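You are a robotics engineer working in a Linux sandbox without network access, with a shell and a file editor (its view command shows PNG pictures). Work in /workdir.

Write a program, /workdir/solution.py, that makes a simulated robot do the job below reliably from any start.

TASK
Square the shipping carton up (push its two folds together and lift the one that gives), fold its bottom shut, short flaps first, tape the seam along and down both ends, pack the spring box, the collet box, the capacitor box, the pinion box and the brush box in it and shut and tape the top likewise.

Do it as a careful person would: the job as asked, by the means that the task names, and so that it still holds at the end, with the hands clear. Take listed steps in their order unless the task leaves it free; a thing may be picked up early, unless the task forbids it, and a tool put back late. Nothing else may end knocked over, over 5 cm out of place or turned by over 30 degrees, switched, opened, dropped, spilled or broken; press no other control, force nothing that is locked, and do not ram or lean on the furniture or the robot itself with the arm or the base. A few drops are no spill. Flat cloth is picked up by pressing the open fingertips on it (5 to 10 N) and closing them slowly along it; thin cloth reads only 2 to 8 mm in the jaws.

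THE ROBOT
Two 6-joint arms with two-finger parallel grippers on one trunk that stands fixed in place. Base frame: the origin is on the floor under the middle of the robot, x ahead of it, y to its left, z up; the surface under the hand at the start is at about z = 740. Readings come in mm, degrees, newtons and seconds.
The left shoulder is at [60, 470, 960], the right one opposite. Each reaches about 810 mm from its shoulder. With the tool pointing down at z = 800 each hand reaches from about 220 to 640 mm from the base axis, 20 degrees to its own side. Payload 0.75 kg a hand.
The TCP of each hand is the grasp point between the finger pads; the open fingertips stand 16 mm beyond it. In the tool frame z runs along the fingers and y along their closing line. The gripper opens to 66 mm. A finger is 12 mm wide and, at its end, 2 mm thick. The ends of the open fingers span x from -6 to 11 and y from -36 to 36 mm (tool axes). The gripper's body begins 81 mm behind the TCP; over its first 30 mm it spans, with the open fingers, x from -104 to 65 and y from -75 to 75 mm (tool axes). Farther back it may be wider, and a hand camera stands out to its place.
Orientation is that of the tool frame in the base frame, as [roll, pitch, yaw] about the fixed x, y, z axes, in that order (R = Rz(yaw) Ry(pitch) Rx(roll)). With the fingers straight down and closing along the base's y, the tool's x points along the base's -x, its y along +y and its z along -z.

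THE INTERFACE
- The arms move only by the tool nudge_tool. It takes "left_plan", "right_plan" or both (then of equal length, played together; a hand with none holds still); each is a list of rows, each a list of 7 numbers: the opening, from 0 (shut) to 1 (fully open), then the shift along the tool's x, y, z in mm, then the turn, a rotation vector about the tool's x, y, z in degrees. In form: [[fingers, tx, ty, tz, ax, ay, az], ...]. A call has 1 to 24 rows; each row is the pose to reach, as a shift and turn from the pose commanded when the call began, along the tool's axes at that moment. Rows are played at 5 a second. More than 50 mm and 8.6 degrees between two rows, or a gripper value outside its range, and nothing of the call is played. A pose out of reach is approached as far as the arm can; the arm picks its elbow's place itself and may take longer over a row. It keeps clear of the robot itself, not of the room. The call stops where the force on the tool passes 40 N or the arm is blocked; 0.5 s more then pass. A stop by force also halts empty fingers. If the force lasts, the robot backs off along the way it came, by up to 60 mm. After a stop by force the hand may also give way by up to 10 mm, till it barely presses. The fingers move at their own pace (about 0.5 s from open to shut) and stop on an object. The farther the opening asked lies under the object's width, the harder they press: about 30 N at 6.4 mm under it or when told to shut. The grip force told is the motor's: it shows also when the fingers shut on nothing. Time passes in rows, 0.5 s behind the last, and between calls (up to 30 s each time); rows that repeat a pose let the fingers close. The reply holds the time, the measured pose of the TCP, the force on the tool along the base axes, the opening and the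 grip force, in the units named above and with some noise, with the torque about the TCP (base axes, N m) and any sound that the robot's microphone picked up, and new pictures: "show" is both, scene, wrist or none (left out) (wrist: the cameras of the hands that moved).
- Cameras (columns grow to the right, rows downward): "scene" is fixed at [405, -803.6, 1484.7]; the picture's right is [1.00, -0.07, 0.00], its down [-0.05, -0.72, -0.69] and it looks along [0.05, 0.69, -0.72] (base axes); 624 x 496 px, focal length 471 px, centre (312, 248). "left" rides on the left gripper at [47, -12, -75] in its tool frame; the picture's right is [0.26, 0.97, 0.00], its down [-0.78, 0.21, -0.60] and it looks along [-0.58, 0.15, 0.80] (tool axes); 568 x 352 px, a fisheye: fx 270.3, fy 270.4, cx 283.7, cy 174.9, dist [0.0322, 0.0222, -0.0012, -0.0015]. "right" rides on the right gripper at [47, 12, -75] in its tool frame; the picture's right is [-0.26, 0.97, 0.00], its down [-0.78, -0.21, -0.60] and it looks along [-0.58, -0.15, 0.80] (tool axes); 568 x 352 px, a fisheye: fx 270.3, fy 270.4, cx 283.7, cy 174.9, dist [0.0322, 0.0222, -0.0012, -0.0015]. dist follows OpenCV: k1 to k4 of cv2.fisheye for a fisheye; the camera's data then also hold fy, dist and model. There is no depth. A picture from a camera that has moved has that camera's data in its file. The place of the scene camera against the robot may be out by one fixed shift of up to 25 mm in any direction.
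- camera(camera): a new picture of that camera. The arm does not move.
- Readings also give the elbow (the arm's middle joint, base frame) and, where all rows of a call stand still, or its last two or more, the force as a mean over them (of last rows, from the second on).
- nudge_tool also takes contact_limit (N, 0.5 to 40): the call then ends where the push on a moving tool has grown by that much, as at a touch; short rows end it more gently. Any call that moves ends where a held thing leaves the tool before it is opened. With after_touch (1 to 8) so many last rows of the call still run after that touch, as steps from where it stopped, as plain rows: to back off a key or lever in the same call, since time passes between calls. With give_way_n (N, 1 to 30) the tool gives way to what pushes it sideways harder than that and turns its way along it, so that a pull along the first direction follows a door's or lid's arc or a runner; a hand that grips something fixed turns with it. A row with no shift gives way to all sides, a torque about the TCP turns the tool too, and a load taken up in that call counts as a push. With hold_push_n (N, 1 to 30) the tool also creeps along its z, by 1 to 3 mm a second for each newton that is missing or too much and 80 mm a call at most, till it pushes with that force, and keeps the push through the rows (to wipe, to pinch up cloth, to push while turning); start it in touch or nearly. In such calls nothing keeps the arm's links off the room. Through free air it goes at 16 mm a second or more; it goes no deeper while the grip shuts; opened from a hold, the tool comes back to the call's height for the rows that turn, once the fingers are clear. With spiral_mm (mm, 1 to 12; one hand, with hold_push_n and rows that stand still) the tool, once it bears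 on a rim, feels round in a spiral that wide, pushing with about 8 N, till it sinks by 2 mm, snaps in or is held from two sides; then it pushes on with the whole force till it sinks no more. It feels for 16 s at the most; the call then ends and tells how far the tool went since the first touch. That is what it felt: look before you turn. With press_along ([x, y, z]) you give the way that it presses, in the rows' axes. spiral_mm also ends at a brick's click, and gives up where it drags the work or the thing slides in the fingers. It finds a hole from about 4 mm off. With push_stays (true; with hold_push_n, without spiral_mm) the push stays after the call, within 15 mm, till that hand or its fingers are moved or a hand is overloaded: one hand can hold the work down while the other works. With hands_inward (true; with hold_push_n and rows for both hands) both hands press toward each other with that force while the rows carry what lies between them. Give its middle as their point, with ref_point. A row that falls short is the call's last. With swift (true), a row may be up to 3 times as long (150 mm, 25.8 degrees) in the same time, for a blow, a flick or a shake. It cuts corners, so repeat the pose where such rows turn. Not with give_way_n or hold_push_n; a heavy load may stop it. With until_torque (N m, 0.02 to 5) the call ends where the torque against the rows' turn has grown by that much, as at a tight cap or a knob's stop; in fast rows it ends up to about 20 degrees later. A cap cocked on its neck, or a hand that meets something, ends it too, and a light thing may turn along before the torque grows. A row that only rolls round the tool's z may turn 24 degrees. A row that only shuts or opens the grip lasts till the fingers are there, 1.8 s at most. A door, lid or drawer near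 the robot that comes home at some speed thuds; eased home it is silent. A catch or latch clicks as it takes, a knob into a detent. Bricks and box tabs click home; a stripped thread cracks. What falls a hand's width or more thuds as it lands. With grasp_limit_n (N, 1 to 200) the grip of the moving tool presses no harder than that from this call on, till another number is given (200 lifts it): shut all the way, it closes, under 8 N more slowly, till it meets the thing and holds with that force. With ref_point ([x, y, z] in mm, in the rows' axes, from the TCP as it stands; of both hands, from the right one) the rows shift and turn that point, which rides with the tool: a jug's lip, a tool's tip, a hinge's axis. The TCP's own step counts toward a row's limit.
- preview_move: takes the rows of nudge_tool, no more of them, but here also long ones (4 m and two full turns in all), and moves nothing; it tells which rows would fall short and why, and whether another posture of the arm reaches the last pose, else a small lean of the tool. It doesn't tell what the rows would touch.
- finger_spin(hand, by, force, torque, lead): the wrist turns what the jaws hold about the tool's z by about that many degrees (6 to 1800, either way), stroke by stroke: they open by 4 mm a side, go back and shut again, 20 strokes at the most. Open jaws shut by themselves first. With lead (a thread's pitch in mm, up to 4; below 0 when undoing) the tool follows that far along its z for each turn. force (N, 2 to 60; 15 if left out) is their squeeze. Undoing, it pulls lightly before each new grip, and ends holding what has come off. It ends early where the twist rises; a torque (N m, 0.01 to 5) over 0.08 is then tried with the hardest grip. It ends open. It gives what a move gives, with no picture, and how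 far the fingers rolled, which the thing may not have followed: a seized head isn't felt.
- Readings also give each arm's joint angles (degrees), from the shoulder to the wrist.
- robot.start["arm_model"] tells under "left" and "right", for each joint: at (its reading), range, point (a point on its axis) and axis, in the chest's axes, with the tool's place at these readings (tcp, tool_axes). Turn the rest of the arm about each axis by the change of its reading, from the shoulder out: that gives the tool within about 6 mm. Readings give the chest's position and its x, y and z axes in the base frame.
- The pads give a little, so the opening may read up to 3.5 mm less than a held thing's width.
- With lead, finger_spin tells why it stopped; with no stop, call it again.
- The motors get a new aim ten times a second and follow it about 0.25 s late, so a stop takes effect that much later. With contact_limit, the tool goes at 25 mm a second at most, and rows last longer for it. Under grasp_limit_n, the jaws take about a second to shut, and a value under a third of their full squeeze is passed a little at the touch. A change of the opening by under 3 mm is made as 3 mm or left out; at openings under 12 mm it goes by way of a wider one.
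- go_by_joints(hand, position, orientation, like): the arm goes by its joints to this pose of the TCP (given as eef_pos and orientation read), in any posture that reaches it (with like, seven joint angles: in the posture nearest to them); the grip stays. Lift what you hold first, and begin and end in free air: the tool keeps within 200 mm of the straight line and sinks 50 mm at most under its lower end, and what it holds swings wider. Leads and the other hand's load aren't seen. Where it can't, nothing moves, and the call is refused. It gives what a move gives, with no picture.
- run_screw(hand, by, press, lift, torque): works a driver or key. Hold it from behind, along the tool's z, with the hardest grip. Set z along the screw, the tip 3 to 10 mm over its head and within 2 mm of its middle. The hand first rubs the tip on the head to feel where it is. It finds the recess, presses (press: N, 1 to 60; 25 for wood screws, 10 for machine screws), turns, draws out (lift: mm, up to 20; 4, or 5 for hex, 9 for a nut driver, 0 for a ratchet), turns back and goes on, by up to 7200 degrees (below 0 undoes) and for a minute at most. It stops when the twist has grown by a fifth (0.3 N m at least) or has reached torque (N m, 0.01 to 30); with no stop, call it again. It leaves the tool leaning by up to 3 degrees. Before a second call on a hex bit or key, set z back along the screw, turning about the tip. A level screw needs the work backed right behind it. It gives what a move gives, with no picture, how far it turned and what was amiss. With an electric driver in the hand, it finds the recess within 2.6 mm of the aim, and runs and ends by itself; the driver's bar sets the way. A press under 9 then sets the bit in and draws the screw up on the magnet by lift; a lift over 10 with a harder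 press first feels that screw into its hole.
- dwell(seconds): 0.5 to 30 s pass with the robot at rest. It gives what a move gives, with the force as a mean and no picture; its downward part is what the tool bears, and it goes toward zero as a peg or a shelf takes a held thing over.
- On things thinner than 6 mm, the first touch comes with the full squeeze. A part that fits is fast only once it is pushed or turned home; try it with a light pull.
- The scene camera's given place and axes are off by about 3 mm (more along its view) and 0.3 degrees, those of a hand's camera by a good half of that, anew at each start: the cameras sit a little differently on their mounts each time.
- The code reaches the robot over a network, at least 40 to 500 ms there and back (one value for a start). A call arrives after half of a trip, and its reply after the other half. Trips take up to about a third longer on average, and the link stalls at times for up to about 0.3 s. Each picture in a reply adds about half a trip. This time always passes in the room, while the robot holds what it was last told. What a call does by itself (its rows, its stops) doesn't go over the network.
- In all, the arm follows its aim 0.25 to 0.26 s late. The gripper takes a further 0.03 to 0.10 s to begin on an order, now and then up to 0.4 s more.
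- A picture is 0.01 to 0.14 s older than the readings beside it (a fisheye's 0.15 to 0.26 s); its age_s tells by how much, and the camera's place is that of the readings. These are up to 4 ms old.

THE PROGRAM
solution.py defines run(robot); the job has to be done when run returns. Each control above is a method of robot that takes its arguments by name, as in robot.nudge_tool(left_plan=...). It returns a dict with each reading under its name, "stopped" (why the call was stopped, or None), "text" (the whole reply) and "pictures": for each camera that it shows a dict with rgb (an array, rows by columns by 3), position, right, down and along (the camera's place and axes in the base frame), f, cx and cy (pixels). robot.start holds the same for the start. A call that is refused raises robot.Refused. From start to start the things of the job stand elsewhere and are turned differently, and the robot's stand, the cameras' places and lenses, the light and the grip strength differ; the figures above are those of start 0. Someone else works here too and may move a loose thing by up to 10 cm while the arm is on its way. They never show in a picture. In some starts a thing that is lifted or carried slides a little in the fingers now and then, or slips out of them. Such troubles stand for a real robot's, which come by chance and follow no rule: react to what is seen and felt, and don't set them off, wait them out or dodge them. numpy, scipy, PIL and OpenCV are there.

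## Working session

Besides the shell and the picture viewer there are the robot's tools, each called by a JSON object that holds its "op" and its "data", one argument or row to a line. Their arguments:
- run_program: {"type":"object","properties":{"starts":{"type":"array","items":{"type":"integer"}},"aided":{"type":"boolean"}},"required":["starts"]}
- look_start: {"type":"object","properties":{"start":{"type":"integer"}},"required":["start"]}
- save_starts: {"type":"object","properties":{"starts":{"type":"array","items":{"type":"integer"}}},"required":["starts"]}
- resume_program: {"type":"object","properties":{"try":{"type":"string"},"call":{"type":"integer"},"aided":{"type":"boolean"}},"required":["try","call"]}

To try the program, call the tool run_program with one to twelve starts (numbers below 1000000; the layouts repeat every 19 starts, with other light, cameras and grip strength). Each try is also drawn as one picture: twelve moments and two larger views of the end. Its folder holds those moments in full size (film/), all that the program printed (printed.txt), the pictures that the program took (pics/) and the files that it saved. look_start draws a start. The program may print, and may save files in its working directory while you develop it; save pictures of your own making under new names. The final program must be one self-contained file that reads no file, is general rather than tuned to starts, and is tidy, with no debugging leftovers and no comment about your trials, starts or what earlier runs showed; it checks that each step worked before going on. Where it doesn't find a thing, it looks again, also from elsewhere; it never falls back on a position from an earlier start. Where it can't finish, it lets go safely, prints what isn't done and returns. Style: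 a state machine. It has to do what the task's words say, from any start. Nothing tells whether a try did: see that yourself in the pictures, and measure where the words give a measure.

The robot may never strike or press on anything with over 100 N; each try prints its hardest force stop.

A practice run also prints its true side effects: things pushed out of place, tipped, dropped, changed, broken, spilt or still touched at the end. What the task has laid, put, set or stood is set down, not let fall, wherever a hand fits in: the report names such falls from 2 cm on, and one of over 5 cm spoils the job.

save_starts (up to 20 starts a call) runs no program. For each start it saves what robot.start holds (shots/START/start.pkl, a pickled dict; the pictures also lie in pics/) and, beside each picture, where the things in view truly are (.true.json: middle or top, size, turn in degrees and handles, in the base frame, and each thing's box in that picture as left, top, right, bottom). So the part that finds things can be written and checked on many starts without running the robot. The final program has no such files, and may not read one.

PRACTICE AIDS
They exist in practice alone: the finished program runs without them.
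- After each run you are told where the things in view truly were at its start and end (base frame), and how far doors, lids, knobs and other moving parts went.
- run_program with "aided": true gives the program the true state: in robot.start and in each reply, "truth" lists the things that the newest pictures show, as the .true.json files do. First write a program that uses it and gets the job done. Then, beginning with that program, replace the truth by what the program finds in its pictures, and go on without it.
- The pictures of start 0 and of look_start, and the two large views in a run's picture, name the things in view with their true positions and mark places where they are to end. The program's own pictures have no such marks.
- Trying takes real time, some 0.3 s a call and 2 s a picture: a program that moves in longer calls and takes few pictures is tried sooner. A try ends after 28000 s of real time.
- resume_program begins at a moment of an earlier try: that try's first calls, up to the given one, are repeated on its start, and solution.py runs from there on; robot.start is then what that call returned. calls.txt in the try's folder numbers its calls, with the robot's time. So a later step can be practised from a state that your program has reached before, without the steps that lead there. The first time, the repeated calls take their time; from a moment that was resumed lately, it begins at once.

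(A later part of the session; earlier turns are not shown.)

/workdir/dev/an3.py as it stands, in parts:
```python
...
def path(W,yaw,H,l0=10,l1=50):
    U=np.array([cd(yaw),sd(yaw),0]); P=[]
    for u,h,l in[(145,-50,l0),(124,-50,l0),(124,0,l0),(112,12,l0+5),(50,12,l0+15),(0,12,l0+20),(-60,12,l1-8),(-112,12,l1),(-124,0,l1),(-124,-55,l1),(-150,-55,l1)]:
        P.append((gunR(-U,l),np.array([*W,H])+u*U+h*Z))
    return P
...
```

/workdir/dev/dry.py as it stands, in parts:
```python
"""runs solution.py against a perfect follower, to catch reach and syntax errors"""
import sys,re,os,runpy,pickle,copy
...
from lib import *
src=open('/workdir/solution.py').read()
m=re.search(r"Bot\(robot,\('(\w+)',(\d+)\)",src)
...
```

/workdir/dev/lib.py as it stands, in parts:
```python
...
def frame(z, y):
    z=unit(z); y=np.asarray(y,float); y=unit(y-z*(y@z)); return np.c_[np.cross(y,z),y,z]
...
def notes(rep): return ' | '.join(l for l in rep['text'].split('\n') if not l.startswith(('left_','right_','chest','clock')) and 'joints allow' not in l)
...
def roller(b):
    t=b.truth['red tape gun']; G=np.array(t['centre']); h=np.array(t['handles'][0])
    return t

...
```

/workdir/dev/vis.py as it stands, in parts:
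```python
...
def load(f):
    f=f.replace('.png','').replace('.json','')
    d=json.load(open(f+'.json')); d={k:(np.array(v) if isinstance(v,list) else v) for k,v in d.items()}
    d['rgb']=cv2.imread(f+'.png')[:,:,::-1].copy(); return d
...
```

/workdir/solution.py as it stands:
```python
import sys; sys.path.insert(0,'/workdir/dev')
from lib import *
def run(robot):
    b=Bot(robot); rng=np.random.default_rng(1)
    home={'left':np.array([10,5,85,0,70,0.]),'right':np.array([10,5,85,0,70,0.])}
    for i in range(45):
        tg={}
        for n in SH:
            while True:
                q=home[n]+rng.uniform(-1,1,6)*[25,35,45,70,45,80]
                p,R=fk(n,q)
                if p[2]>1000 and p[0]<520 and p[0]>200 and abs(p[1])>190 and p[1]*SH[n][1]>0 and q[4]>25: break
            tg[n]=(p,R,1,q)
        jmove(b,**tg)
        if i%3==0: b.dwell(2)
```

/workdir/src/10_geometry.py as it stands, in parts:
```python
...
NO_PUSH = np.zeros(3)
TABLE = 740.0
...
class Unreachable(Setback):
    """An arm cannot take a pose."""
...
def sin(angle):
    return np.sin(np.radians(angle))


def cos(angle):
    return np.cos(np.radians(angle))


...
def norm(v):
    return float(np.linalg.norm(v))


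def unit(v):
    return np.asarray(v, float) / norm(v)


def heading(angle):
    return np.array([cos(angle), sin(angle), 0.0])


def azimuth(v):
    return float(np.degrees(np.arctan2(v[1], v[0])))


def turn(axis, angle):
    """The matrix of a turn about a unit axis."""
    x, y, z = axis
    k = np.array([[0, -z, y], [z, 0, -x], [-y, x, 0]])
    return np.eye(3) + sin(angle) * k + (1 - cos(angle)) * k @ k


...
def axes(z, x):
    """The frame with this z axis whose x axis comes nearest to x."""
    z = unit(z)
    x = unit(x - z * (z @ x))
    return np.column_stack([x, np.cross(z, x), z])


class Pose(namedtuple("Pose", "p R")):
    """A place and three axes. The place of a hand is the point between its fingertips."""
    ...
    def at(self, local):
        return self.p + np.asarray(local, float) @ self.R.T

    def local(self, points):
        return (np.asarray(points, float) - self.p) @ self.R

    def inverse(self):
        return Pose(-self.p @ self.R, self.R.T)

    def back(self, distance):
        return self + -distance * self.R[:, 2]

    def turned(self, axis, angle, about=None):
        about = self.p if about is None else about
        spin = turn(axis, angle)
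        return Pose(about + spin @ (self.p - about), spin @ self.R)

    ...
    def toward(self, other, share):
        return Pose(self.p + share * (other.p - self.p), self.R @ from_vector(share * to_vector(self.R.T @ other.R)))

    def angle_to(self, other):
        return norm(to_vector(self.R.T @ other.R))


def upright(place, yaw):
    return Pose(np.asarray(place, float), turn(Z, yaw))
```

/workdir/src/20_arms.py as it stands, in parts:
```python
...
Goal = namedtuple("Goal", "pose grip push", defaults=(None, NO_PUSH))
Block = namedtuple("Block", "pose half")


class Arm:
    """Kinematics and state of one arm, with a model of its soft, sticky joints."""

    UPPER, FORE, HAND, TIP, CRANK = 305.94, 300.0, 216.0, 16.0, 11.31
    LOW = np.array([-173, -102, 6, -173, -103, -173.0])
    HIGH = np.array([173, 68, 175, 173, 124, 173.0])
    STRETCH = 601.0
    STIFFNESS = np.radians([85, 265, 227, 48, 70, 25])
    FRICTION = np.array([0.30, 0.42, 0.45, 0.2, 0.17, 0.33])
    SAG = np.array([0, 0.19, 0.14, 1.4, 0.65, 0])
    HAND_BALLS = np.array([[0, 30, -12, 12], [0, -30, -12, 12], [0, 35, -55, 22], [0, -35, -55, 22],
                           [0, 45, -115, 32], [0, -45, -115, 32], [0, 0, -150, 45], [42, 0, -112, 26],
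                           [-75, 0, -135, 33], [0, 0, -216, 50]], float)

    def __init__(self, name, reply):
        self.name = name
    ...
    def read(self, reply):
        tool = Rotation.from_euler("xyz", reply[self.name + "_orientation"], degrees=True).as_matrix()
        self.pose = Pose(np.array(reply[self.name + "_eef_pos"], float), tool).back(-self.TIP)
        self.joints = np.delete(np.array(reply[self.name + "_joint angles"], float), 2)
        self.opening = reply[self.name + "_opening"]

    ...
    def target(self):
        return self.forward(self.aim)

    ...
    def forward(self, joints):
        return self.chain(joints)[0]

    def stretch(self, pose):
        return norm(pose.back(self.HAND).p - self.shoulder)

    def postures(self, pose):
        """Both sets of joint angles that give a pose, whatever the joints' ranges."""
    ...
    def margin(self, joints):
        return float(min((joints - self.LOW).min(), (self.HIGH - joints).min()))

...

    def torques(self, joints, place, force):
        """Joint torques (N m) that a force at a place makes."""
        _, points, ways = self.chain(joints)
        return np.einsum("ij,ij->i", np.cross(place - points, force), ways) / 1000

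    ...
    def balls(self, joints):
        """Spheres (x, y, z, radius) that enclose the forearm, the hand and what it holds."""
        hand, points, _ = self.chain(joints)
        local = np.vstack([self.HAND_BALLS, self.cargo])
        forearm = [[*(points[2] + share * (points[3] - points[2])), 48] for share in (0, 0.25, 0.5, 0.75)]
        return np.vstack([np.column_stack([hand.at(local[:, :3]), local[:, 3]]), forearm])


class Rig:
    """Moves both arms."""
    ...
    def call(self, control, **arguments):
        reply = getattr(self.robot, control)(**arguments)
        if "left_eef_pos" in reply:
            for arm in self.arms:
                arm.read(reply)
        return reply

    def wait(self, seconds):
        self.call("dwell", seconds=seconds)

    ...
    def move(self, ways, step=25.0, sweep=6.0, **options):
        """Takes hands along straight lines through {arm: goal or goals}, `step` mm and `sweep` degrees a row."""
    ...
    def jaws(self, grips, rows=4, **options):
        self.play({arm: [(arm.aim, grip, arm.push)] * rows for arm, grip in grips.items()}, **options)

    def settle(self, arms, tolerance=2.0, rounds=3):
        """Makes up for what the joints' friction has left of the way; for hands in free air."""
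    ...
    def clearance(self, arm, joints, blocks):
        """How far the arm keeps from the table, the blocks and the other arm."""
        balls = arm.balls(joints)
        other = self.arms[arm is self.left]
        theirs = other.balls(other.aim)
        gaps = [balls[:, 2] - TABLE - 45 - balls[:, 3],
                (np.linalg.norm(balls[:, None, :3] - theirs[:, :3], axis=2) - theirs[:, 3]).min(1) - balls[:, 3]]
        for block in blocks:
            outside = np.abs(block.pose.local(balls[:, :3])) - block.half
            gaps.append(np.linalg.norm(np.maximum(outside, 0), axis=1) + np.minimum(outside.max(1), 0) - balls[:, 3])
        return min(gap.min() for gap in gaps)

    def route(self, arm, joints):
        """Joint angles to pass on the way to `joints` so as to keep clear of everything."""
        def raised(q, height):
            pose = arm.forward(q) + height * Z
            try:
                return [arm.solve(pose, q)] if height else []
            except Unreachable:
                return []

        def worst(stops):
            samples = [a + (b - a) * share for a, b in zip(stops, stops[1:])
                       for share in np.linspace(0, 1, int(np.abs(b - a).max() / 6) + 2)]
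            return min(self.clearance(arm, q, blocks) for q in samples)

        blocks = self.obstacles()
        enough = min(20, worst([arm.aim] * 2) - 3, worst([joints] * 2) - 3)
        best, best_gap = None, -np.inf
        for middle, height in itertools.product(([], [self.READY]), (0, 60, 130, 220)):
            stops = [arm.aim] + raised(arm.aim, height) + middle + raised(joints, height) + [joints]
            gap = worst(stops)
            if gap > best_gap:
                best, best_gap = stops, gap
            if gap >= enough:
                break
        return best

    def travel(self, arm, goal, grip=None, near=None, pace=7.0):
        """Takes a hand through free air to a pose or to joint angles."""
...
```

View /workdir/view/a.png

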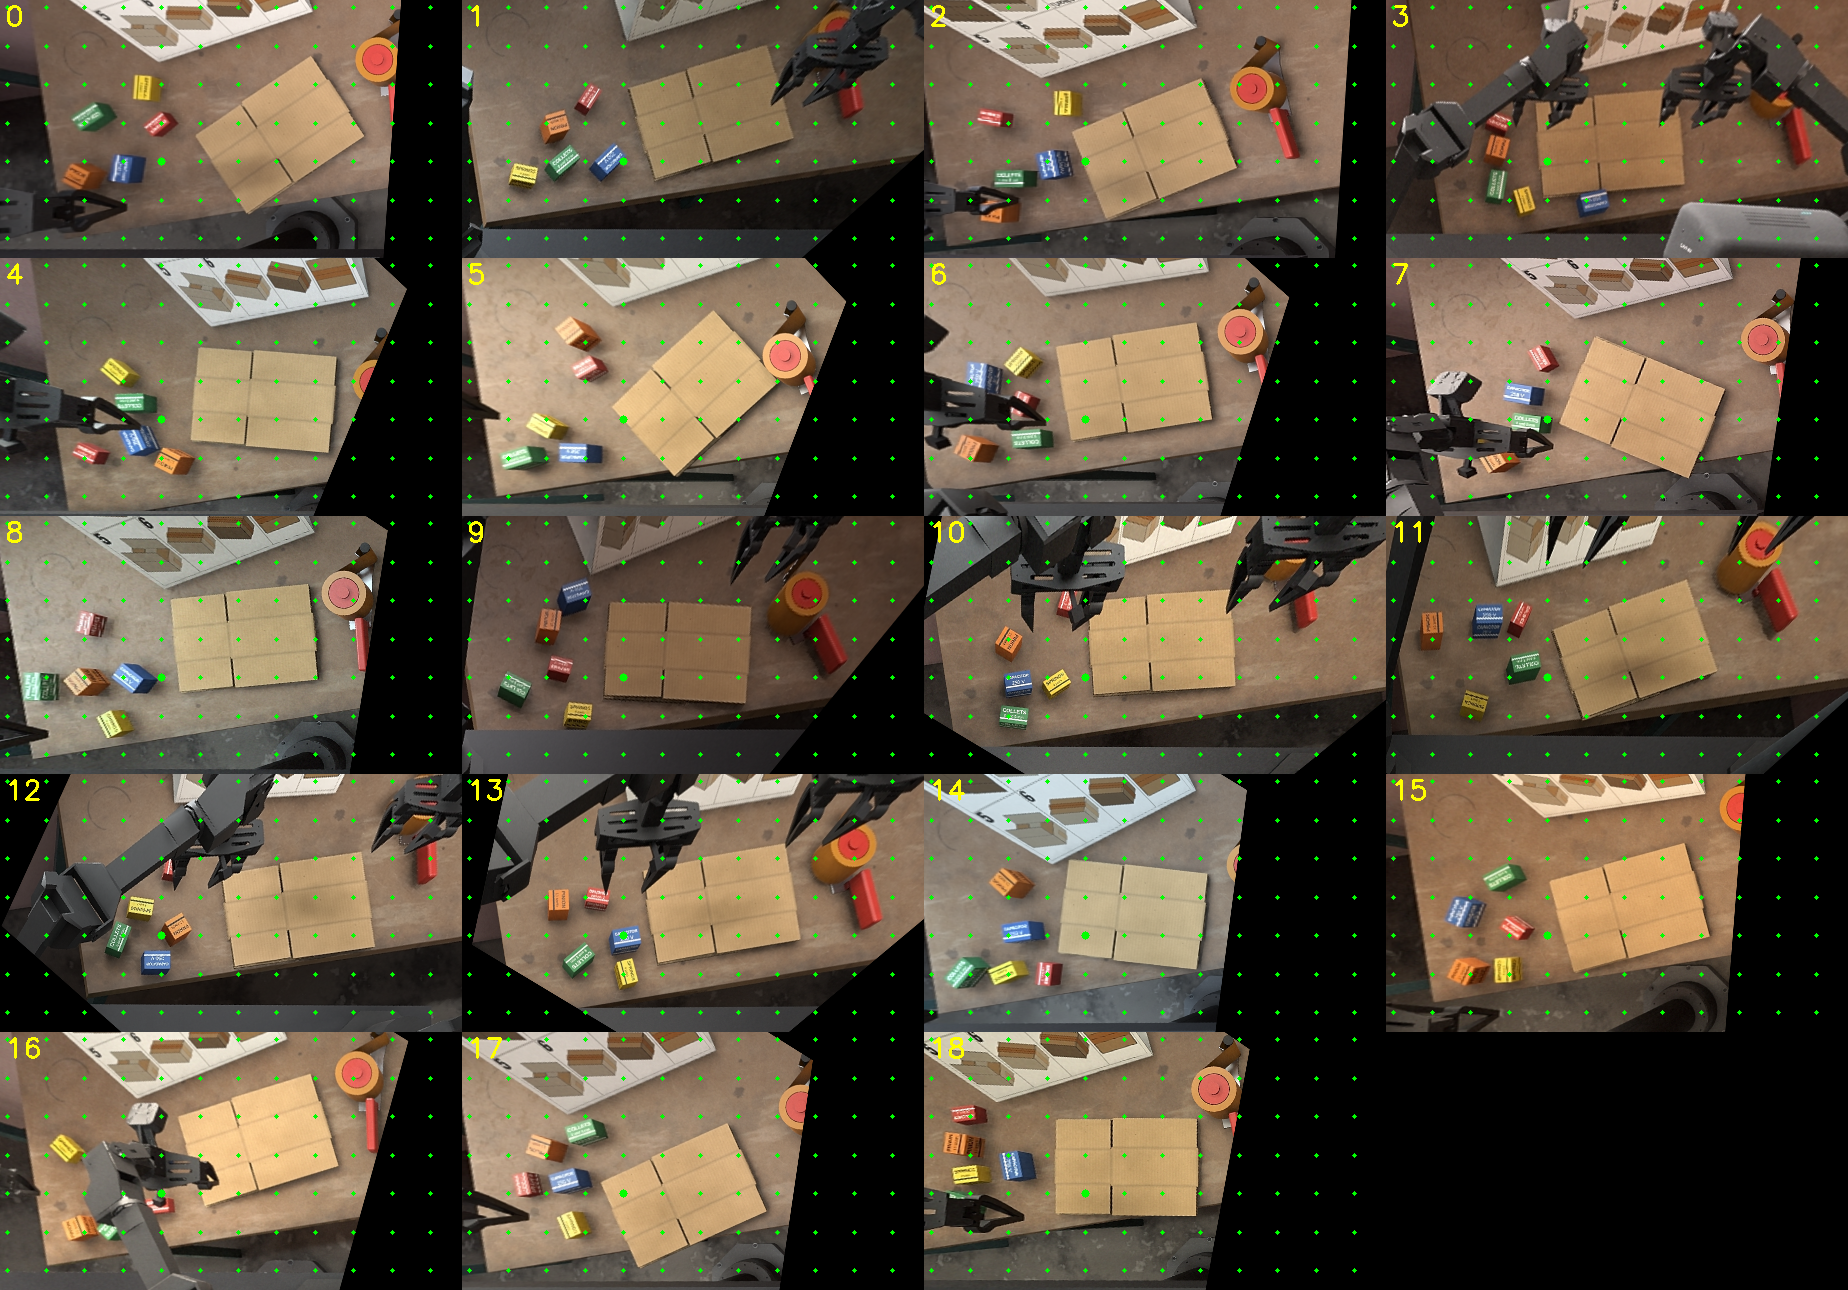

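```bash
cd /workdir
cat > src/15_things.py <<'E'


# ---------------------------------------------------------------- the things

class Carton(namedtuple("Carton", "pose shear bends")):
    """A tube of four walls with a flap at either end of each.

    The pose is that of the tube's middle, with x along the long walls and z toward the flaps that are worked on.
    The shear is the angle from the long walls to the short ones. Walls count from the short one at +x round z;
    the bends are those of their flaps at +z, then at -z, inward from the wall's plane.
    """

    LENGTH, WIDTH, HEIGHT, FLAP, BOARD = 220.0, 150.0, 97.0, 75.0, 4.0
    ON_FLAPS, ON_BOTTOM = 124.0, 50.5
    FAR, LEFT, NEAR, RIGHT = range(4)

    def corner(self, end, side):
        return self.pose.at(end * self.LENGTH / 2 * X + side * self.WIDTH / 2 * heading(self.shear))

    def width(self, wall):
        return self.LENGTH if wall % 2 else self.WIDTH

    def wall(self, wall):
        """The frame in the middle of a wall: y points outward, z as the carton's."""
        outward = heading([self.shear - 90, 90, self.shear + 90, 270][wall])
        middle = (1 if wall < 2 else -1) * (self.WIDTH / 2 * heading(self.shear) if wall % 2 else self.LENGTH / 2 * X)
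        return self.pose @ Pose(middle + outward * self.BOARD / 2, axes(Z, np.cross(outward, Z)))

    def flap(self, flap, bend=None):
        """The frame in the middle of a flap's crease: y points outward, z to the free edge."""
        bend = self.bends[flap] if bend is None else bend
        end = turn(Y, 0 if flap < 4 else 180)
        crease = self.HEIGHT / 2 - (0 if flap % 2 else self.BOARD)
        return self.wall(flap % 4) @ Pose(end @ Z * crease, end @ turn(X, bend))

    def bent(self, flaps, bend):
        return self._replace(bends=tuple(bend if i in flaps else old for i, old in enumerate(self.bends)))

    def moved(self, pose):
        return self._replace(pose=pose)

    @property
    def yaw(self):
        return azimuth(self.pose.R[:, 0])

    @property
    def lid(self):
        """The frame in the middle of the shut flaps' outer face."""
        return self.pose.back(-self.HEIGHT / 2 - self.BOARD / 2)

    def blocks(self):
        walls = [Block(self.wall(i), np.array([self.width(i), self.BOARD, self.HEIGHT]) / 2) for i in range(4)]
        return walls + [Block(self.flap(i).back(-self.FLAP / 2), np.array([self.width(i % 4) - 6, self.BOARD, self.FLAP]) / 2)
                        for i in range(8)]


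class Gun:
    """The tape gun, in a frame whose x runs from the handle to the roller and whose z is along the roller."""

    ON_SIDE, WEIGHT = 29.0, 5.0
    ROLLER, ROLLER_RADIUS = np.array([141.5, -50.5, 0]), 12.0
    HANDLE = Block(Pose(np.array([-94.0, -17, 0]), np.eye(3)), np.array([60.0, 11, 22]))
    BODY = Block(Pose(np.zeros(3), np.eye(3)), np.array([154.0, 63, 29]))
    BALLS = np.array([[42, 8, 0, 58], [130, -45, 0, 32], [-40, -17, 0, 25], [-130, -17, 0, 25]], float)


BOXES = {"spring": (60, 40, 26), "collet": (70, 42, 30), "capacitor": (66, 46, 32), "pinion": (50, 50, 36),
         "brush": (56, 36, 24)}
E
python - <<'E'
import re
s=open('/workdir/src/20_arms.py').read()
s=s.replace('''Block = namedtuple("Block", "pose half")
''','')
s=s.replace('''    def torques(self, joints, place, force):''','''    def ease(self, poses):
        """How far the arm keeps from its limits along a way, and the joint angles that it best begins with."""
        way = poses[:1]
        for pose in poses[1:]:
            count = int(max(way[-1].angle_to(pose) / 12, norm(pose.p - way[-1].p) / 50)) + 1
            way += [way[-1].toward(pose, (i + 1) / count) for i in range(count)]
        options = [self.postures(pose) for pose in way]
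        spare = min(self.STRETCH + 30 - self.stretch(pose) for pose in way) / 3
        results = []
        for first in options[0]:
            joints, worst = first, spare
            for pair in options:
                after = min(pair, key=lambda q: np.abs(q - joints).sum())
                worst = min(worst, self.margin(after), abs(after[4]) - 10, (70 - np.abs(after - joints).max()) / 1.5)
                joints = after
            results.append((min(worst, 25) - (first[4] < 0), first))
        return max(results, key=lambda result: result[0])

    def torques(self, joints, place, force):''')
open('/workdir/src/20_arms.py','w').write(s)
s=open('/workdir/src/10_geometry.py').read()
s=s.replace('''def upright(place, yaw):''','''Block = namedtuple("Block", "pose half")


def upright(place, yaw):''')
open('/workdir/src/10_geometry.py','w').write(s)
E
cat > dev/build.py <<'E'
"""build.py [final] | build.py dev [key=value ...]   keys: resume=RUN:STATE[#n] stop=STATE truth=0/1"""
import sys,glob,pickle,os
src=''.join(open(f).read() for f in sorted(glob.glob('/workdir/src/*.py')))
a=sys.argv[1:]
if a and a[0]=='dev':
    cfg=dict(x.split('=',1) for x in a[1:])
    if 'resume' in cfg:
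        run,name=cfg['resume'].split(':'); run=glob.glob(f'/workdir/runs/{run}*')[0]
        fs=sorted(glob.glob(f'{run}/ck_*_{name}.pkl')) or sorted(glob.glob(f'{run}/ck_{name}_*.pkl'))
        cfg['resume']=fs[int(cfg.get('nth',0))]; print('try',run[9:],'call',int(os.path.basename(cfg['resume']).split('_')[1]))
    src+='\n\nCFG = '+repr(cfg)+'\n'+open('/workdir/dev/harness.py').read()
open('/workdir/solution.py','w').write(src)
compile(src,'solution.py','exec')
E
```

```text
(no output)
```

```bash
cd /workdir; python - <<'E'
s=open('/workdir/src/20_arms.py').read()
s=s.replace('''        spare = min(self.STRETCH + 30 - self.stretch(pose) for pose in way) / 3
''','''        spare = min(min(self.STRETCH + 30 - self.stretch(pose), 2 * gap(self.BENCH, pose.back(self.HAND).p) - 90)
                    for pose in way) / 3
''')
s=s.replace('''    STIFFNESS = ''','''    BENCH = Block(upright([-200, 0, 400], 0), np.array([390.0, 700, 435]))
    STIFFNESS = ''',1)
s=s.replace('''        for block in blocks:
            outside = np.abs(block.pose.local(balls[:, :3])) - block.half
            gaps.append(np.linalg.norm(np.maximum(outside, 0), axis=1) + np.minimum(outside.max(1), 0) - balls[:, 3])
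        return min(gap.min() for gap in gaps)
''','''        gaps += [gap(block, balls[:, :3]) - balls[:, 3] for block in blocks + [arm.BENCH]]
        return min(values.min() for values in gaps)
''')
s=s.replace('''            gap = worst(stops)
            if gap > best_gap:
                best, best_gap = stops, gap
            if gap >= enough:
''','''            room = worst(stops)
            if room > most:
                best, most = stops, room
            if room >= enough:
''').replace('best, best_gap = None','best, most = None')
s+='''
    def begin(self, arm, ways, grip=None):
        """Takes a hand to the start of the easiest of {choice: poses}, earlier ones winning ties; gives the choice."""
        rated = {choice: arm.ease(poses) for choice, poses in ways.items()}
        choice = max(rated, key=lambda c: rated[c][0])
        if rated[choice][0] < -8:
            raise Unreachable(f"the {arm.name} arm finds no way to do that there")
        self.travel(arm, ways[choice][0], grip, near=rated[choice][1])
        return choice
'''
open('/workdir/src/20_arms.py','w').write(s)
s=open('/workdir/src/10_geometry.py').read()
s=s.replace('''def upright(place, yaw):''','''def gap(block, points):
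    """How far points lie outside a block."""
    outside = np.abs(block.pose.local(points)) - block.half
    return np.linalg.norm(np.maximum(outside, 0), axis=-1) + np.minimum(outside.max(-1), 0)


def upright(place, yaw):''')
open('/workdir/src/10_geometry.py','w').write(s)
E
cat > src/40_job.py <<'E'


# ---------------------------------------------------------------- the job

def pinch(flap, along, height, lean, facing):
    """The hand that takes a flap by its faces, leaning in the flap's plane."""
    return flap @ Pose(np.array([along, 0, height]), axes(-Z * cos(lean) - X * sin(lean), facing * X))


def leaning(place, toward, lean, front=-Z):
    """The hand whose wrist leans from the vertical toward a level direction, with its camera toward `front`."""
    return Pose(place, axes(-Z * cos(lean) - toward * sin(lean), front))


class Job:
    WORK, WORK_YAW = np.array([445.0, -160.0]), -45.0
    PARKED = np.array([-25, -45, 120, 0, 85, 0.0])

    def __init__(self, robot):
        self.rig = Rig(robot)
        self.left, self.right = self.rig.arms
        self.sides = {self.left: -1, self.right: 1}
        self.eyes = Eyes(self.rig)
        self.carton = self.gun = self.gun_home = self.gun_hold = None
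        self.boxes = {}
        self.rig.obstacles = self.obstacles

    def obstacles(self):
        blocks = self.carton.blocks() if self.carton else []
        if self.gun is not None and self.gun_hold is None:
            blocks.append(Block(self.gun, Gun.BODY.half))
        return blocks

    def park(self, *arms):
        for arm in arms:
            self.rig.travel(arm, self.PARKED, grip=1.0)

    def look(self, expected=None):
        self.carton = self.eyes.carton(expected or self.carton)
        return self.carton

    def at_work(self, carton, yaw=None):
        """The carton standing at the work place."""
        height = Carton.ON_BOTTOM if self.taped else Carton.ON_FLAPS
        return carton.moved(upright([*self.WORK, TABLE + height], self.WORK_YAW if yaw is None else yaw))

    taped = 0

    # ---- states

    def survey(self):
        self.park(*self.rig.arms)
        self.look()
        self.gun = self.gun_home = self.eyes.gun()
        self.boxes = self.eyes.boxes()
        return self.open_up

    def open_up(self):
        """Pushes the flat carton's folds together and lifts the right one till the short walls stand."""
        rig, left, right = self.rig, self.left, self.right
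        carton = self.look()
        along, _, front = carton.pose.R.T
        openings = {left: 3.0, right: 14.0}

        def nail(arm, place, lean=30):
            outward = self.sides[arm] * along
            return leaning(place + (openings[arm] / 2 + 2) * (outward * cos(lean) - Z * sin(lean)), outward, lean, front)

        def on_table(arm, place):
            return nail(arm, np.r_[place[:2], TABLE + (openings[arm] + 4) * sin(30)])

        spots = {arm: on_table(arm, carton.corner(side, side) + 14 * side * along) for arm, side in self.sides.items()}
        for arm, spot in spots.items():
            rig.begin(arm, {0: [spot + 70 * Z, spot]}, openings[arm] / 66)
        rig.move({arm: spot + 20 * Z for arm, spot in spots.items()})
        rig.settle(rig.arms)
        rig.move({arm: Goal(spot + -3 * Z, push=-3 * Z) for arm, spot in spots.items()}, step=8)
        stop, level = left.pose, right.pose.p[2] - spots[right].p[2]
        hinge = carton.corner(1, -1) + along * (along @ (stop.p - spots[left].p) - 12)
        hinge[2] = TABLE + Carton.BOARD + level

        def arc(angle, radius, force, lean=30):
            place = hinge + radius * (along * cos(angle) + Z * sin(angle)) + 3 * (along * sin(angle) - Z * cos(angle)) * (angle > 30)
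            return Goal(nail(right, place, lean), push=-force * along)

        def held(force):
            return Goal(stop, push=0.8 * force * along - 6 * Z)

        rig.move({left: held(6), right: arc(2, 150, 7)._replace(push=-7 * along - Z)}, step=8)
        rig.move({left: [held(8), held(20)], right: [arc(11, 150, 8), arc(11, 150, 19)]}, step=8)
        self.note("pushed")
        rig.move({left: [held(12), held(8), held(5)], right: [arc(20, 148, 12), arc(30, 146, 8), arc(45, 142, 5)]}, step=8)
        self.note("45")
        steps = [(60, 138, 3, 35), (75, 135, 3, 45), (88, 135, 3, 52)]
        rig.move({left: held(4), right: [arc(*step) for step in steps]}, step=10)
        self.note("88")
        rig.wait(8)
        rig.move({left: held(1), right: [arc(angle, 138, 0, 40) for angle in (70, 50, 30, 20)]}, step=12)
        rig.move({left: stop + 90 * Z - 25 * along, right: [arc(20, 185, 0, 40), arc(45, 230, 0, 35)]}, step=20)
        self.park(left, right)
        self.look(carton._replace(shear=34.0, pose=carton.pose + 38 * Z - 12 * along))
        return self.stand_up

    def stand_up(self):
        """Takes the lying carton by its upper bottom flap and stands it on its top flaps."""
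        carton = self.carton
        self.carry(carton, self.at_work(carton, -75 - 18), pitch=20)
        self.look(self.at_work(carton, -75 - 18)._replace(shear=48.0))
        return self.square_up

    def carry(self, carton, target, pitch=0):
        """Moves the carton by a long flap to where the target stands."""
        rig, arm = self.rig, self.right
        ways = {}
        for lean, along, facing in itertools.product((0, -20, 20, -40, 40), (0, -45, 45), (1, -1)):
            flap = carton.flap(Carton.LEFT)
            hold = pinch(flap, along, 30, lean, facing).turned(flap.R[:, 0], -pitch)
            goal = pinch(target.flap(Carton.LEFT), along, 30, lean, facing)
            lift = goal.p[2] + (70 if pitch else 20) - hold.p[2]
            ways[lean, along, facing] = [hold + 110 * flap.R[:, 2], hold, hold + lift * Z, goal + (lift + hold.p[2] - goal.p[2]) * Z,
                                         goal, goal.back(85)]
        choice = rig.begin(arm, ways, 1.0)
        self.note(choice)
        before, hold, raised, above, goal, after = ways[choice]
        rig.move({arm: hold + -6 * Z * (pitch > 0)}, step=20)
        self.note("around")
        rig.jaws({arm: 0.0}, 5)
        self.note("pinched")
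        rig.move({arm: [raised, above, goal + 8 * Z]}, step=18, sweep=5)
        self.note("carried")
        rig.move({arm: Goal(goal, push=-3 * Z)}, step=5)
        rig.jaws({arm: 0.5})
        rig.move({arm: after}, step=20)
        self.carton = target
        self.park(arm)

    def square_up(self):
        """Pushes the standing carton's folds together far past square, so that it springs back to square."""
        rig, carton = self.rig, self.carton
        diagonal = unit(carton.corner(1, 1) - carton.corner(-1, -1))

        def fork(arm, shear, dip, extra=0.0, force=0.0, opening=None):
            width = np.interp(shear, [50, 90, 120], [14, 30, 44])
            reach = norm(110 * X + 75 * heading(shear)) + (4 - width / 2 * cos(shear / 2)) / sin(shear / 2) + extra
            outward = self.sides[arm] * diagonal
            return Goal(leaning(carton.pose.p + reach * outward, outward, 90 - dip), (opening or width) / 66, -force * outward)

        dips = {}
        for arm in rig.arms:
            dips[arm] = rig.begin(arm, {dip: [fork(arm, carton.shear, dip, 50).pose + 40 * Z, fork(arm, 135, dip).pose]
                                        for dip in (20, 10, 30, 0)}, 0.8)
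        self.note(list(dips.values()))
        rig.move({arm: [fork(arm, carton.shear, dip, 45, opening=52), fork(arm, carton.shear, dip, 2, opening=52)]
                  for arm, dip in dips.items()}, step=15)
        rig.settle(rig.arms)
        rig.jaws({arm: fork(arm, carton.shear, dip).grip for arm, dip in dips.items()})
        self.note("forked")
        for shears in ([70, 85, 100], [112, 124, 136]):
            rig.move({arm: [fork(arm, shear, dip, force=shear / 30) for shear in shears] for arm, dip in dips.items()}, step=6)
            self.note(shears)
        rig.wait(12)
        rig.move({arm: [fork(arm, shear, dip) for shear in (120, 100, 80)] + [fork(arm, 80, dip, 45, opening=50)]
                  for arm, dip in dips.items()}, step=8)
        self.carton = carton._replace(shear=82.0, pose=upright(carton.pose.p, azimuth(diagonal) - 32))
        self.park(*rig.arms)
        self.look()
        return self.place

    def place(self):
        self.carry(self.carton, self.at_work(self.carton))
        self.look()
        return self.crease_short

    def crease_short(self):
        """Bends each short flap inward by pinching it and rolling the hand about its crease."""
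        rig, arm = self.rig, self.right
        for flap in (Carton.NEAR, Carton.FAR):
            carton = self.look()
            near = np.sign(carton.flap(flap).local(arm.shoulder)[0])

            def hand(bend, lean, facing):
                return pinch(carton.flap(flap, bend), -5 * near, 40, lean * near, facing * near)

            start = carton.bends[flap]
            choice = rig.begin(arm, {c: [hand(start, *c) + 80 * Z, hand(start, *c), hand(55, *c)]
                                     for c in itertools.product((15, 5, 25), (1, -1))}, 0.7)
            self.note(choice)
            rig.move({arm: hand(start, *choice)}, step=20)
            rig.jaws({arm: 0.0}, 5)
            rig.move({arm: [Goal(hand(bend, *choice), push=-10 * Z) for bend in np.linspace(start, 55, 5)]}, sweep=4)
            self.note("rolled")
            rig.wait(8)
            rig.move({arm: [hand(55, *choice), hand(33, *choice)]}, sweep=4)
            rig.jaws({arm: 0.35}, 3)
            rig.move({arm: [hand(33, *choice).back(60), hand(33, *choice).back(60) + 50 * Z]}, step=20)
            self.carton = carton.bent([flap], 30.0)
        self.park(arm)
        self.look()
        return self.fold_short

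    def fold_short(self):
        """Pushes both short flaps deep into the carton, so that they spring back to level."""
        rig, carton = self.rig, self.carton
        flaps = {self.left: Carton.NEAR, self.right: Carton.FAR}

        def finger(arm, bend, radius, force, lean):
            flap = carton.flap(flaps[arm], bend)
            outward = carton.wall(flaps[arm]).R[:, 1]
            return Goal(leaning(flap.at([0, 2, radius]), outward, lean), 0.0, -force * flap.R[:, 1])

        for arm in flaps:
            rig.begin(arm, {0: [finger(arm, -5, 110, 0, 42).pose, finger(arm, 137, 56, 0, 28).pose]}, 0.0)
        rig.move({arm: finger(arm, 8, 56, 0, 42) for arm in flaps})
        rig.settle(rig.arms, 3)
        steps = [(50, 60, 5, 42), (80, 56, 7, 40), (95, 56, 8, 36), (110, 56, 9, 33), (125, 56, 11, 30), (137, 56, 13, 28)]
        rig.move({arm: [finger(arm, *step) for step in steps] for arm in flaps}, step=10)
        self.note("deep")
        rig.wait(15)
        rig.move({arm: [finger(arm, 60, 52, 0, 38), finger(arm, 0, 130, 0, 42)] for arm in flaps}, step=14)
        self.carton = carton.bent(flaps.values(), 84.0)._replace(shear=90.0)
        self.park(*rig.arms)
        self.look()
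        return self.fold_long

    def long_finger(self, arm, bend, radius, force, slant, face=1):
        """A shut hand that pushes at the outer (face 1) or inner (-1) face of the long flap on its side."""
        carton, side = self.carton, -self.sides[arm]
        flap = carton.flap(Carton.LEFT if side > 0 else Carton.RIGHT, bend)
        along, across, _ = carton.pose.R.T
        lengthwise, outward = slant
        tool = -unit(Z + along * np.tan(np.radians(lengthwise)) + side * across * np.tan(np.radians(outward)))
        return Goal(Pose(flap.at([0, 2 * face, radius]) - 25 * along, axes(tool, -side * along)), 0.0, -force * face * flap.R[:, 1])

    SLANTS = {"left": [(-40, 20), (-45, 15), (-35, 25), (-50, 15)], "right": [(25, 25), (15, 30), (35, 20)]}

    def fold_long(self):
        """Pushes both long flaps down; they spring back to a gable."""
        rig, carton = self.rig, self.carton
        starts = {self.left: carton.bends[Carton.LEFT] - 22, self.right: carton.bends[Carton.RIGHT] - 22}
        slants = {}
        for arm, start in starts.items():
            slants[arm] = rig.begin(arm, {slant: [self.long_finger(arm, start, 100, 0, slant).pose + 40 * Z,
                                                  self.long_finger(arm, start, 55, 0, slant).pose,
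                                                  self.long_finger(arm, 90, 55, 0, slant).pose] for slant in self.SLANTS[arm.name]}, 0.0)
        self.note(list(slants.values()))
        rig.move({arm: [self.long_finger(arm, start, radius, 0, slants[arm]) for radius in (100, 55)] for arm, start in starts.items()})
        rig.settle(rig.arms, 3)
        for bends in ((starts[self.left] + 22, 30), (45, 90)):
            rig.move({arm: [self.long_finger(arm, bend, 55, np.interp(bend, [0, 90], [2, 9]), slants[arm])
                            for bend in np.linspace(*bends, 4)] for arm in starts}, step=8)
            self.note(bends)
        rig.wait(12)
        rig.move({arm: [self.long_finger(arm, bend, radius, 0, slants[arm]) for bend, radius in ((65, 55), (35, 58), (10, 120))]
                  for arm in starts}, step=12)
        self.carton = carton.bent([Carton.LEFT, Carton.RIGHT], 53.0)
        self.park(*rig.arms)
        self.look()
        return self.take_gun

    def gun_grip(self, slope, skew=0):
        """The hand's pose in the gun's frame."""
        return Pose(np.array([-50.0, -17, -14]), turn(Z, skew) @ axes(X * cos(slope) - Z * sin(slope), X))

    def take_gun(self):
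        rig, arm = self.rig, self.right
        self.gun = self.eyes.gun()
        ways = {skew: [(self.gun @ self.gun_grip(55, skew)).back(back) for back in (110, 0)] + [self.gun @ self.gun_grip(55, skew) + 150 * Z]
                for skew in (0, 5, -5, 10, -10)}
        skew = rig.begin(arm, ways, 1.0)
        self.note(skew)
        _, hold, raised = ways[skew]
        rig.move({arm: hold.back(50)})
        rig.settle([arm])
        rig.move({arm: hold}, step=12)
        rig.settle([arm])
        rig.jaws({arm: 0.0}, 5)
        self.note("gripped")
        self.gun_hold = self.gun_grip(33)
        arm.load = (Gun.WEIGHT, self.gun_hold.local([20, 0, 0]))
        arm.cargo = np.column_stack([self.gun_hold.local(Gun.BALLS[:, :3]), Gun.BALLS[:, 3]])
        rig.move({arm: raised}, step=10)
        self.gun_hold = self.eyes.gun_hold(self.gun_hold)
        return self.tape

    def roller(self, along, height, lean, push=NO_PUSH):
        """The goal that brings the gun's roller to a place over the seam."""
        lid = self.carton.lid
        attitude = lid.R @ axes(-Y, X * sin(lean) - Z * cos(lean))
        gun = Pose(lid.at([along, 0, height]) - attitude @ Gun.ROLLER, attitude)
        return Goal(gun @ self.gun_hold, 0.0, lid.R @ push)

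    def tape(self):
        rig, left, right, lid = self.rig, self.left, self.right, self.carton.lid
        along, across, _ = lid.R.T
        end, radius = Carton.LENGTH / 2 + Carton.BOARD, Gun.ROLLER_RADIUS

        def round_edge(side, angle, lean, force):
            normal = side * X * cos(angle) + Z * sin(angle)
            return self.roller(side * end + radius * normal[0], radius * normal[2], lean, -force * normal)

        first = [self.roller(end + radius, -55, 8, -4 * X), *[round_edge(1, angle, 10, 5) for angle in (0, 45, 90)],
                 self.roller(20, radius, 15, -6 * Z)]
        second = [self.roller(-50, radius, 35, -6 * Z), *[round_edge(-1, angle, 50, 5) for angle in (90, 45, 0)],
                  self.roller(-end - radius, -55, 52, 4 * X)]
        approach = [self.roller(end + 45, 70, 8), self.roller(end + 35, -55, 8)]
        rig.begin(right, {0: [goal.pose for goal in approach + first + second]})
        self.gun_hold = self.eyes.gun_hold(self.gun_hold)
        press = leaning(lid.at([-60, 0, 0]), lid.R @ heading(150), 45)
        rig.begin(left, {0: [press + 95 * Z, press]}, 1.0)
        rig.move({left: [press + 55 * Z, Goal(press + 35 * Z, push=-7 * Z), Goal(press, push=-18 * Z)]}, step=8)
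        self.note("held")
        rig.move({right: approach}, step=15)
        self.note("down")
        for goal in first:
            rig.move({right: goal}, step=6)
            self.note("roll")
        aside = leaning(lid.at([-10, 58, 0]), lid.R @ heading(135), 45)
        rig.move({left: [Goal(press + 25 * Z), Goal(aside + 25 * Z, 0.0), Goal(aside, push=-10 * Z)]}, step=12)
        self.note("aside")
        for goal in second:
            rig.move({right: goal}, step=6, sweep=2.5)
            self.note("roll")
        rig.move({right: [self.roller(-end - 50, -55, 45), self.roller(-end - 90, 40, 30)]}, step=12)
        self.note("cut")
        rig.move({left: aside + 100 * Z})
        self.carton = self.carton.bent([Carton.LEFT, Carton.RIGHT], 90.0)
        self.taped += 1
        self.park(left)
        return self.put_gun

    def put_gun(self):
        rig, arm = self.rig, self.right
        ways = {skew: [self.gun_home @ self.gun_grip(55, skew) + 150 * Z, self.gun_home @ self.gun_grip(55, skew)]
                for skew in (0, 5, -5, 10, -10)}
        _, down = ways[rig.begin(arm, ways)]
        rig.move({arm: down + 3 * Z}, step=8)
        self.note("down")
        arm.load, arm.cargo, self.gun_hold = None, np.zeros((0, 4)), None
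        rig.move({arm: down}, step=5)
        rig.jaws({arm: 0.8})
        rig.move({arm: down.back(110)}, step=15)
        self.gun = self.gun_home
        self.park(arm)
        self.gun = self.eyes.gun()
        self.look()
        return self.turn_over if self.taped == 1 else None

    def turn_over(self):
        """Squeezes the carton between both hands at its ends and rolls it onto its bottom."""
        rig, carton = self.rig, self.carton
        rest = Carton.ON_BOTTOM - Carton.ON_FLAPS
        yaw = -60.0
        stages = [(0, 0, -52, 10), (60, 0, yaw, 5), (75, 45, yaw, 0), (75, 90, yaw, 0), (75, 135, yaw, 10), (45, 180, yaw, 20), (rest + 12, 180, -52, 28),
                  (rest, 180, -52, 28)]

        def hand(arm, stage, sense, facing, extra=0.0):
            rise, roll, yaw, dip = stage
            side = self.sides[arm]
            body = upright(carton.pose.p + rise * Z, yaw) @ Pose(np.zeros(3), turn(X, sense * roll))
            tilt = dip * cos(roll)
            tool = -side * X * cos(tilt) - Z * sin(tilt)
            return body @ Pose(np.array([side * (114 + extra), 0, -22]), axes(tool, facing * Z))

        def way(arm, sense, facing):
            return [hand(arm, stages[0], sense, facing, 40) + 30 * Z] + [hand(arm, stage, sense, facing) for stage in stages]

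        sense = max((1, -1), key=lambda s: min(max(arm.ease(way(arm, s, f))[0] for f in (1, -1)) for arm in rig.arms))
        facings = {arm: rig.begin(arm, {f: way(arm, sense, f) for f in (1, -1)}, 0.9) for arm in rig.arms}
        self.note((sense, list(facings.values())))

        def goals(stages, force, extra=0.0):
            return {arm: [Goal(hand(arm, stage, sense, facings[arm], extra), push=-force * side * heading(stage[2])) for stage in stages]
                    for arm, side in self.sides.items()}

        rig.move(goals(stages[:1], 0, 25))
        rig.settle(rig.arms, 3)
        rig.move(goals(stages[:1], 9), step=6)
        self.note("squeezed")
        for stage in stages[1:]:
            rig.move(goals([stage], 9), step=10, sweep=5)
            self.note(stage)
        rig.move(goals(stages[-1:], 0, 30), step=6)
        rig.move({arm: arm.target + 120 * Z for arm in rig.arms})
        self.carton = Carton(upright(carton.pose.p + rest * Z, -52), 90.0, (0.0,) * 4 + (90.0,) * 4)
        self.park(*rig.arms)
        self.look()
        return self.splay

    def splay(self):
        """Spreads the long flaps so that a hand fits in."""
        rig, carton = self.rig, self.carton
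        slants = {}
        for arm in rig.arms:
            slants[arm] = rig.begin(arm, {slant: [self.long_finger(arm, 15, 55, 0, slant, -1).pose + 70 * Z,
                                                  self.long_finger(arm, -85, 55, 0, slant, -1).pose]
                                          for slant in {"left": [(-38, 0), (-45, 0)], "right": [(30, 5), (20, 5)]}[arm.name]}, 0.0)
        rig.move({arm: self.long_finger(arm, 15, 55, 0, slants[arm], -1) for arm in rig.arms})
        rig.settle(rig.arms, 3)
        for bends in ((0, -40), (-55, -85)):
            rig.move({arm: [self.long_finger(arm, bend, 55, np.interp(-bend, [0, 90], [2, 7]), slants[arm], -1)
                            for bend in np.linspace(*bends, 4)] for arm in rig.arms}, step=8)
            self.note(bends)
        rig.wait(12)
        rig.move({arm: [self.long_finger(arm, bend, radius, 0, slants[arm], -1) for bend, radius in ((-60, 55), (-30, 58), (-10, 130))]
                  for arm in rig.arms}, step=12)
        self.carton = carton.bent([Carton.LEFT, Carton.RIGHT], -50.0)
        self.park(*rig.arms)
        self.look()
        return self.crease_short

    def note(self, what):
        pass


def run(robot):
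    state = Job(robot).survey
    while state:
        state = state()
E
cat > dev/harness.py <<'E'
import pickle, sys, time
np.set_printoptions(suppress=True, precision=1, linewidth=200)
class Counted:
    def __init__(s, robot, n=0): s._r, s.n, s.start, s.Refused, s.last, s.heard = robot, n, robot.start, robot.Refused, robot.start, []
    def __getattr__(s, name):
        if name.startswith('__'): raise AttributeError(name)
        def f(**kw):
            s.n += 1
            rep = getattr(s._r, name)(**kw)
            if 'left_eef_pos' in rep: s.last = rep
            for l in rep['text'].split('\n'):
                if 'heard' in l and (not s.heard or s.heard[-1] != l): s.heard.append(l)
                if 'out of reach' in l or 'would meet' in l: print('!!', s.n, l[:160])
            if rep.get('stopped'): print('!! STOP', s.n, rep['stopped'][:160])
            return rep
        return f
def true_carton(T, expected):
    g = lambda n: T.get('shipping carton' + n)
    walls = [g(n) for n in (' left wall', ' back wall', ' right wall') if g(n)]
    z = unit(walls[0]['axis'])
    lw = g(' left wall') or g(' right wall')
    shear = lw['now'] if lw else 180 - g(' back wall')['now']
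    for n, sg in ((' front bottom flap', -1), (' back bottom flap', 1), (' front top flap', 1), (' back top flap', -1)):
        if g(n): x = sg * np.array(g(n)['axis']); break
    R = axes(z, x); s = heading(shear); s[1] += 4 / 150
    p = np.array(g('')['centre']) + R @ (75 * s) if g('') else np.array(g(' back wall')['centre']) - R @ (75 * s)
    names = [' right', ' back', ' left', ' front']; ends = [' bottom flap', ' top flap']
    if R[2, 2] < -0.7:
        R = R @ turn(X, 180); shear = 180 - shear; names = [' right', ' front', ' left', ' back']; ends = ends[::-1]
    old = expected.bends if expected else (0.0,) * 8
    return Carton(Pose(p, R), shear, tuple(g(n + e)['now'] if g(n + e) else old[4 * j + i] for j, e in enumerate(ends) for i, n in enumerate(names)))
def show(c):
    tilt = np.degrees(np.arccos(np.clip(abs(c.pose.R[2]).max(), 0, 1)))
    return f"C{c.pose.p.round().astype(int)} y{c.yaw:.0f} t{tilt:.0f} w{c.shear:.0f} b" + '/'.join(f'{b:.0f}' for b in c.bends[:4])
class TrueEyes:
    def __init__(s, rig):
        s.rig, s.T = rig, {}
        s.add(rig.robot.start)
    def add(s, rep):
        if any('carton' in t['name'] for t in rep.get('truth', [])): s.T = {k: v for k, v in s.T.items() if 'carton' not in k}
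        s.T.update({t['name']: t for t in rep.get('truth', [])})
    def see(s, cam='scene'): s.add(s.rig.call('camera', camera=cam)); return s.T
    def carton(s, expected): return true_carton(s.see(), expected)
    def gun(s):
        s.see()
        if 'red tape gun' not in s.T:
            s.rig.travel(s.rig.right, Pose(np.array([420, -500, 1000.]), axes(-Z, -X))); s.see('right')
        t = s.T['red tape gun']; return upright(t['centre'], t['yaw'])
    def boxes(s):
        s.see(); return {n: upright(s.T[n + ' box']['centre'], s.T[n + ' box']['yaw']) for n in BOXES if n + ' box' in s.T}
    def gun_pose(s, guess):
        t = s.see('right')['red tape gun']; c, h = np.array(t['centre']), np.array(t['handles'][0])
        a = axes(np.array([-94., -17, 0]), Y); b = axes(h - c, guess.R[:, 1])
        return Pose(c, b @ a.T)
    def gun_hold(s, guess):
        hand = s.rig.right.pose; hold = s.gun_pose(hand @ guess.inverse()).inverse() @ hand
        print('   hold', hold.p, 'z', hold.R[:, 2] * 100, 'slope %.0f' % azimuth([hold.R[0, 2], -hold.R[2, 2]]))
        return hold
if CFG.get('truth', '1') == '1': Eyes = TrueEyes
def note(job, what):
    rig = job.rig; out = f'#{rig.robot.n} {what} '
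    out += ' '.join(f"{a.name[0]}{(a.pose.p - a.target.p).round().astype(int)}o{a.opening:.0f}" for a in rig.arms if np.abs(a.aim - job.PARKED).max() > 1)
    if CFG.get('notes', '1') == '1':
        E = TrueEyes(rig); E.see()
        try: c = true_carton(E.T, job.carton); out += ' ' + show(c)
        except Exception as e: c = None
        if job.gun_hold is not None and c:
            out += f" roller{c.lid.local(E.gun_pose(job.right.pose @ job.gun_hold.inverse()).at(Gun.ROLLER)).round().astype(int)}"
    print(out, *[h[:40] for h in rig.robot.heard]); rig.robot.heard.clear()
Job.note = note
def save(job, name):
    rig = job.rig; robot, obs = rig.robot, rig.obstacles; rig.robot = rig.obstacles = None
    pickle.dump(job, open(f'ck_{robot.n:04d}_{name}.pkl', 'wb')); rig.robot, rig.obstacles = robot, obs
class Loader(pickle.Unpickler):
    def find_class(s, m, n): return globals()[n] if n in globals() and not m.startswith(('numpy', 'scipy', 'builtins')) else super().find_class(m, n)
def run(robot):
    import types
    m = sys.modules.get(Job.__module__)
    if m is None or getattr(m, 'Job', None) is not Job:
        m = sys.modules[Job.__module__] = types.ModuleType(Job.__module__); m.__dict__.update(globals())
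    if 'resume' in CFG:
        _, n, name = CFG['resume'].split('/')[-1][:-4].split('_', 2)
        job = Loader(open(CFG['resume'], 'rb')).load(); job.rig.robot = Counted(robot, int(n)); job.rig.obstacles = job.obstacles
        state = getattr(job, CFG.get('at', name))
    else:
        job = Job(Counted(robot)); state = job.survey
    while state:
        save(job, state.__name__)
        print(f"== #{job.rig.robot.n} t={job.rig.robot.last['clock']:.0f} {state.__name__}", show(job.carton) if job.carton else '')
        if state.__name__ == CFG.get('stop') and job.rig.robot.n > int(n if 'resume' in CFG else 0): break
        state = state()
E
cat > dev/dry2.py <<'E'
"""kinematic dry run: dry2.py start [WORKx WORKy yaw]"""
import sys,glob,pickle,json
exec(''.join(open(f).read() for f in sorted(glob.glob('/workdir/src/*.py'))))
np.set_printoptions(suppress=True, precision=0, linewidth=200)
def truth(s):
    T={}
    for c in('scene','left','right'):
        for t in json.load(open(f'/workdir/shots/{s}/pics/000_{c}.true.json'))['things']: T[t['name']]=t
    return T
class FakeRobot:
    class Refused(Exception): pass
    def __init__(s,n): s.start=pickle.load(open(f'/workdir/shots/{n}/start.pkl','rb'))
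class Eyes:
    def __init__(s,rig): s.rig=rig
    def carton(s,e):
        if e: return e
        t=T.get('shipping carton',dict(centre=[425,-205,742],yaw=-113)); R=axes(-turn(Z,t['yaw'])@Y,heading(t['yaw']))
        return Carton(Pose(np.array(t['centre'])+R@[75,4.6,0],R),2.0,(0.0,)*8)
    def gun(s):
        t=T.get('red tape gun',dict(centre=[620,-520,769],yaw=5)); return upright(t['centre'],t['yaw'])
    def boxes(s): return {n:upright(T[n+' box']['centre'],T[n+' box']['yaw']) for n in BOXES if n+' box' in T}
    def gun_hold(s,g): return g
st={}
def upd(k,v,f=min): st[k]=f(st.get(k,v),v)
def play(rig,tracks,**o):
    for knots in zip(*tracks.values()):
        for a,(q,g,p) in zip(tracks,knots):
            upd(a.name[0]+'jump',np.abs(q-a.aim).max(),max); a.aim,a.grip,a.push=q,g,p; a.joints=q; a.pose=a.forward(q); a.synced=True
            upd(a.name[0]+'lim',a.margin(q)); upd(a.name[0]+'q5',abs(q[4]))
            b=a.balls(q); upd(a.name[0]+'z',(b[4:,2]-b[4:,3]).min()-TABLE); upd(a.name[0]+'bench',(gap(a.BENCH,b[:,:3])-b[:,3]).min())
            if job.carton: upd(a.name[0]+'cart',min((gap(k,b[4:10,:3])-b[4:10,3]).min() for k in job.carton.blocks()[:4]))
        A,B=[a.balls(a.aim) for a in rig.arms]; skip=[0,1,2,3]
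        A=np.delete(A,skip,0); upd('arms',(np.linalg.norm(A[:,None,:3]-B[4:,:3],axis=2)-B[4:,3]-A[:,3:]).min())
Rig.play=play; Rig.call=lambda *a,**k:None
def sync(rig,a,q): a.aim=a.joints=q; a.pose=a.forward(q); a.synced=True; upd(a.name[0]+'flips',st.get(a.name[0]+'flips',0)+1,max)
Rig.sync=sync
wr=Arm.within_reach
def within(a,p):
    r=wr(a,p)
    if sys._getframe(1).f_code.co_name!='solve': upd(a.name[0]+'lean',r.angle_to(p),max)
    return r
Arm.within_reach=within
Job.note=lambda j,w: notes.append(w) if not isinstance(w,str) else None
def dry(n,verbose=True):
    global T,job,notes
    T=truth(n); job=Job(FakeRobot(n)); state=job.survey
    while state:
        st.clear(); notes=[]; name=state.__name__
        try: state=state()
        except Setback as e: print(n,name,'FAIL',e); return
        if verbose: print(f'{name:13s}',' '.join(f'{k}={v:.0f}' for k,v in sorted(st.items()) if not(k.endswith(('lim','bench','cart','z','q5','arms')) and v>30 or k.endswith('lean') and v<1 or k.endswith('jump') and v<20)),notes[:2])
if __name__=='__main__':
    if len(sys.argv)>2: Job.WORK=np.array([float(v) for v in sys.argv[2:4]]); Job.WORK_YAW=float(sys.argv[4])
    dry(int(sys.argv[1]))
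E
cd dev; time python dry2.py 18
```

```text
survey         []Traceback (most recent call last):
  File "/workdir/dev/dry2.py", line 54, in <module>
    dry(int(sys.argv[1]))
    ~~~^^^^^^^^^^^^^^^^^^
  File "/workdir/dev/dry2.py", line 49, in dry
    try: state=state()
               ~~~~~^^
  File "<string>", line 610, in open_up
ValueError: setting an array element with a sequence. The requested array has an inhomogeneous shape after 2 dimensions. The detected shape was (2, 3) + inhomogeneous part.

real	0m0.996s
user	0m0.916s
sys	0m0.113s
```

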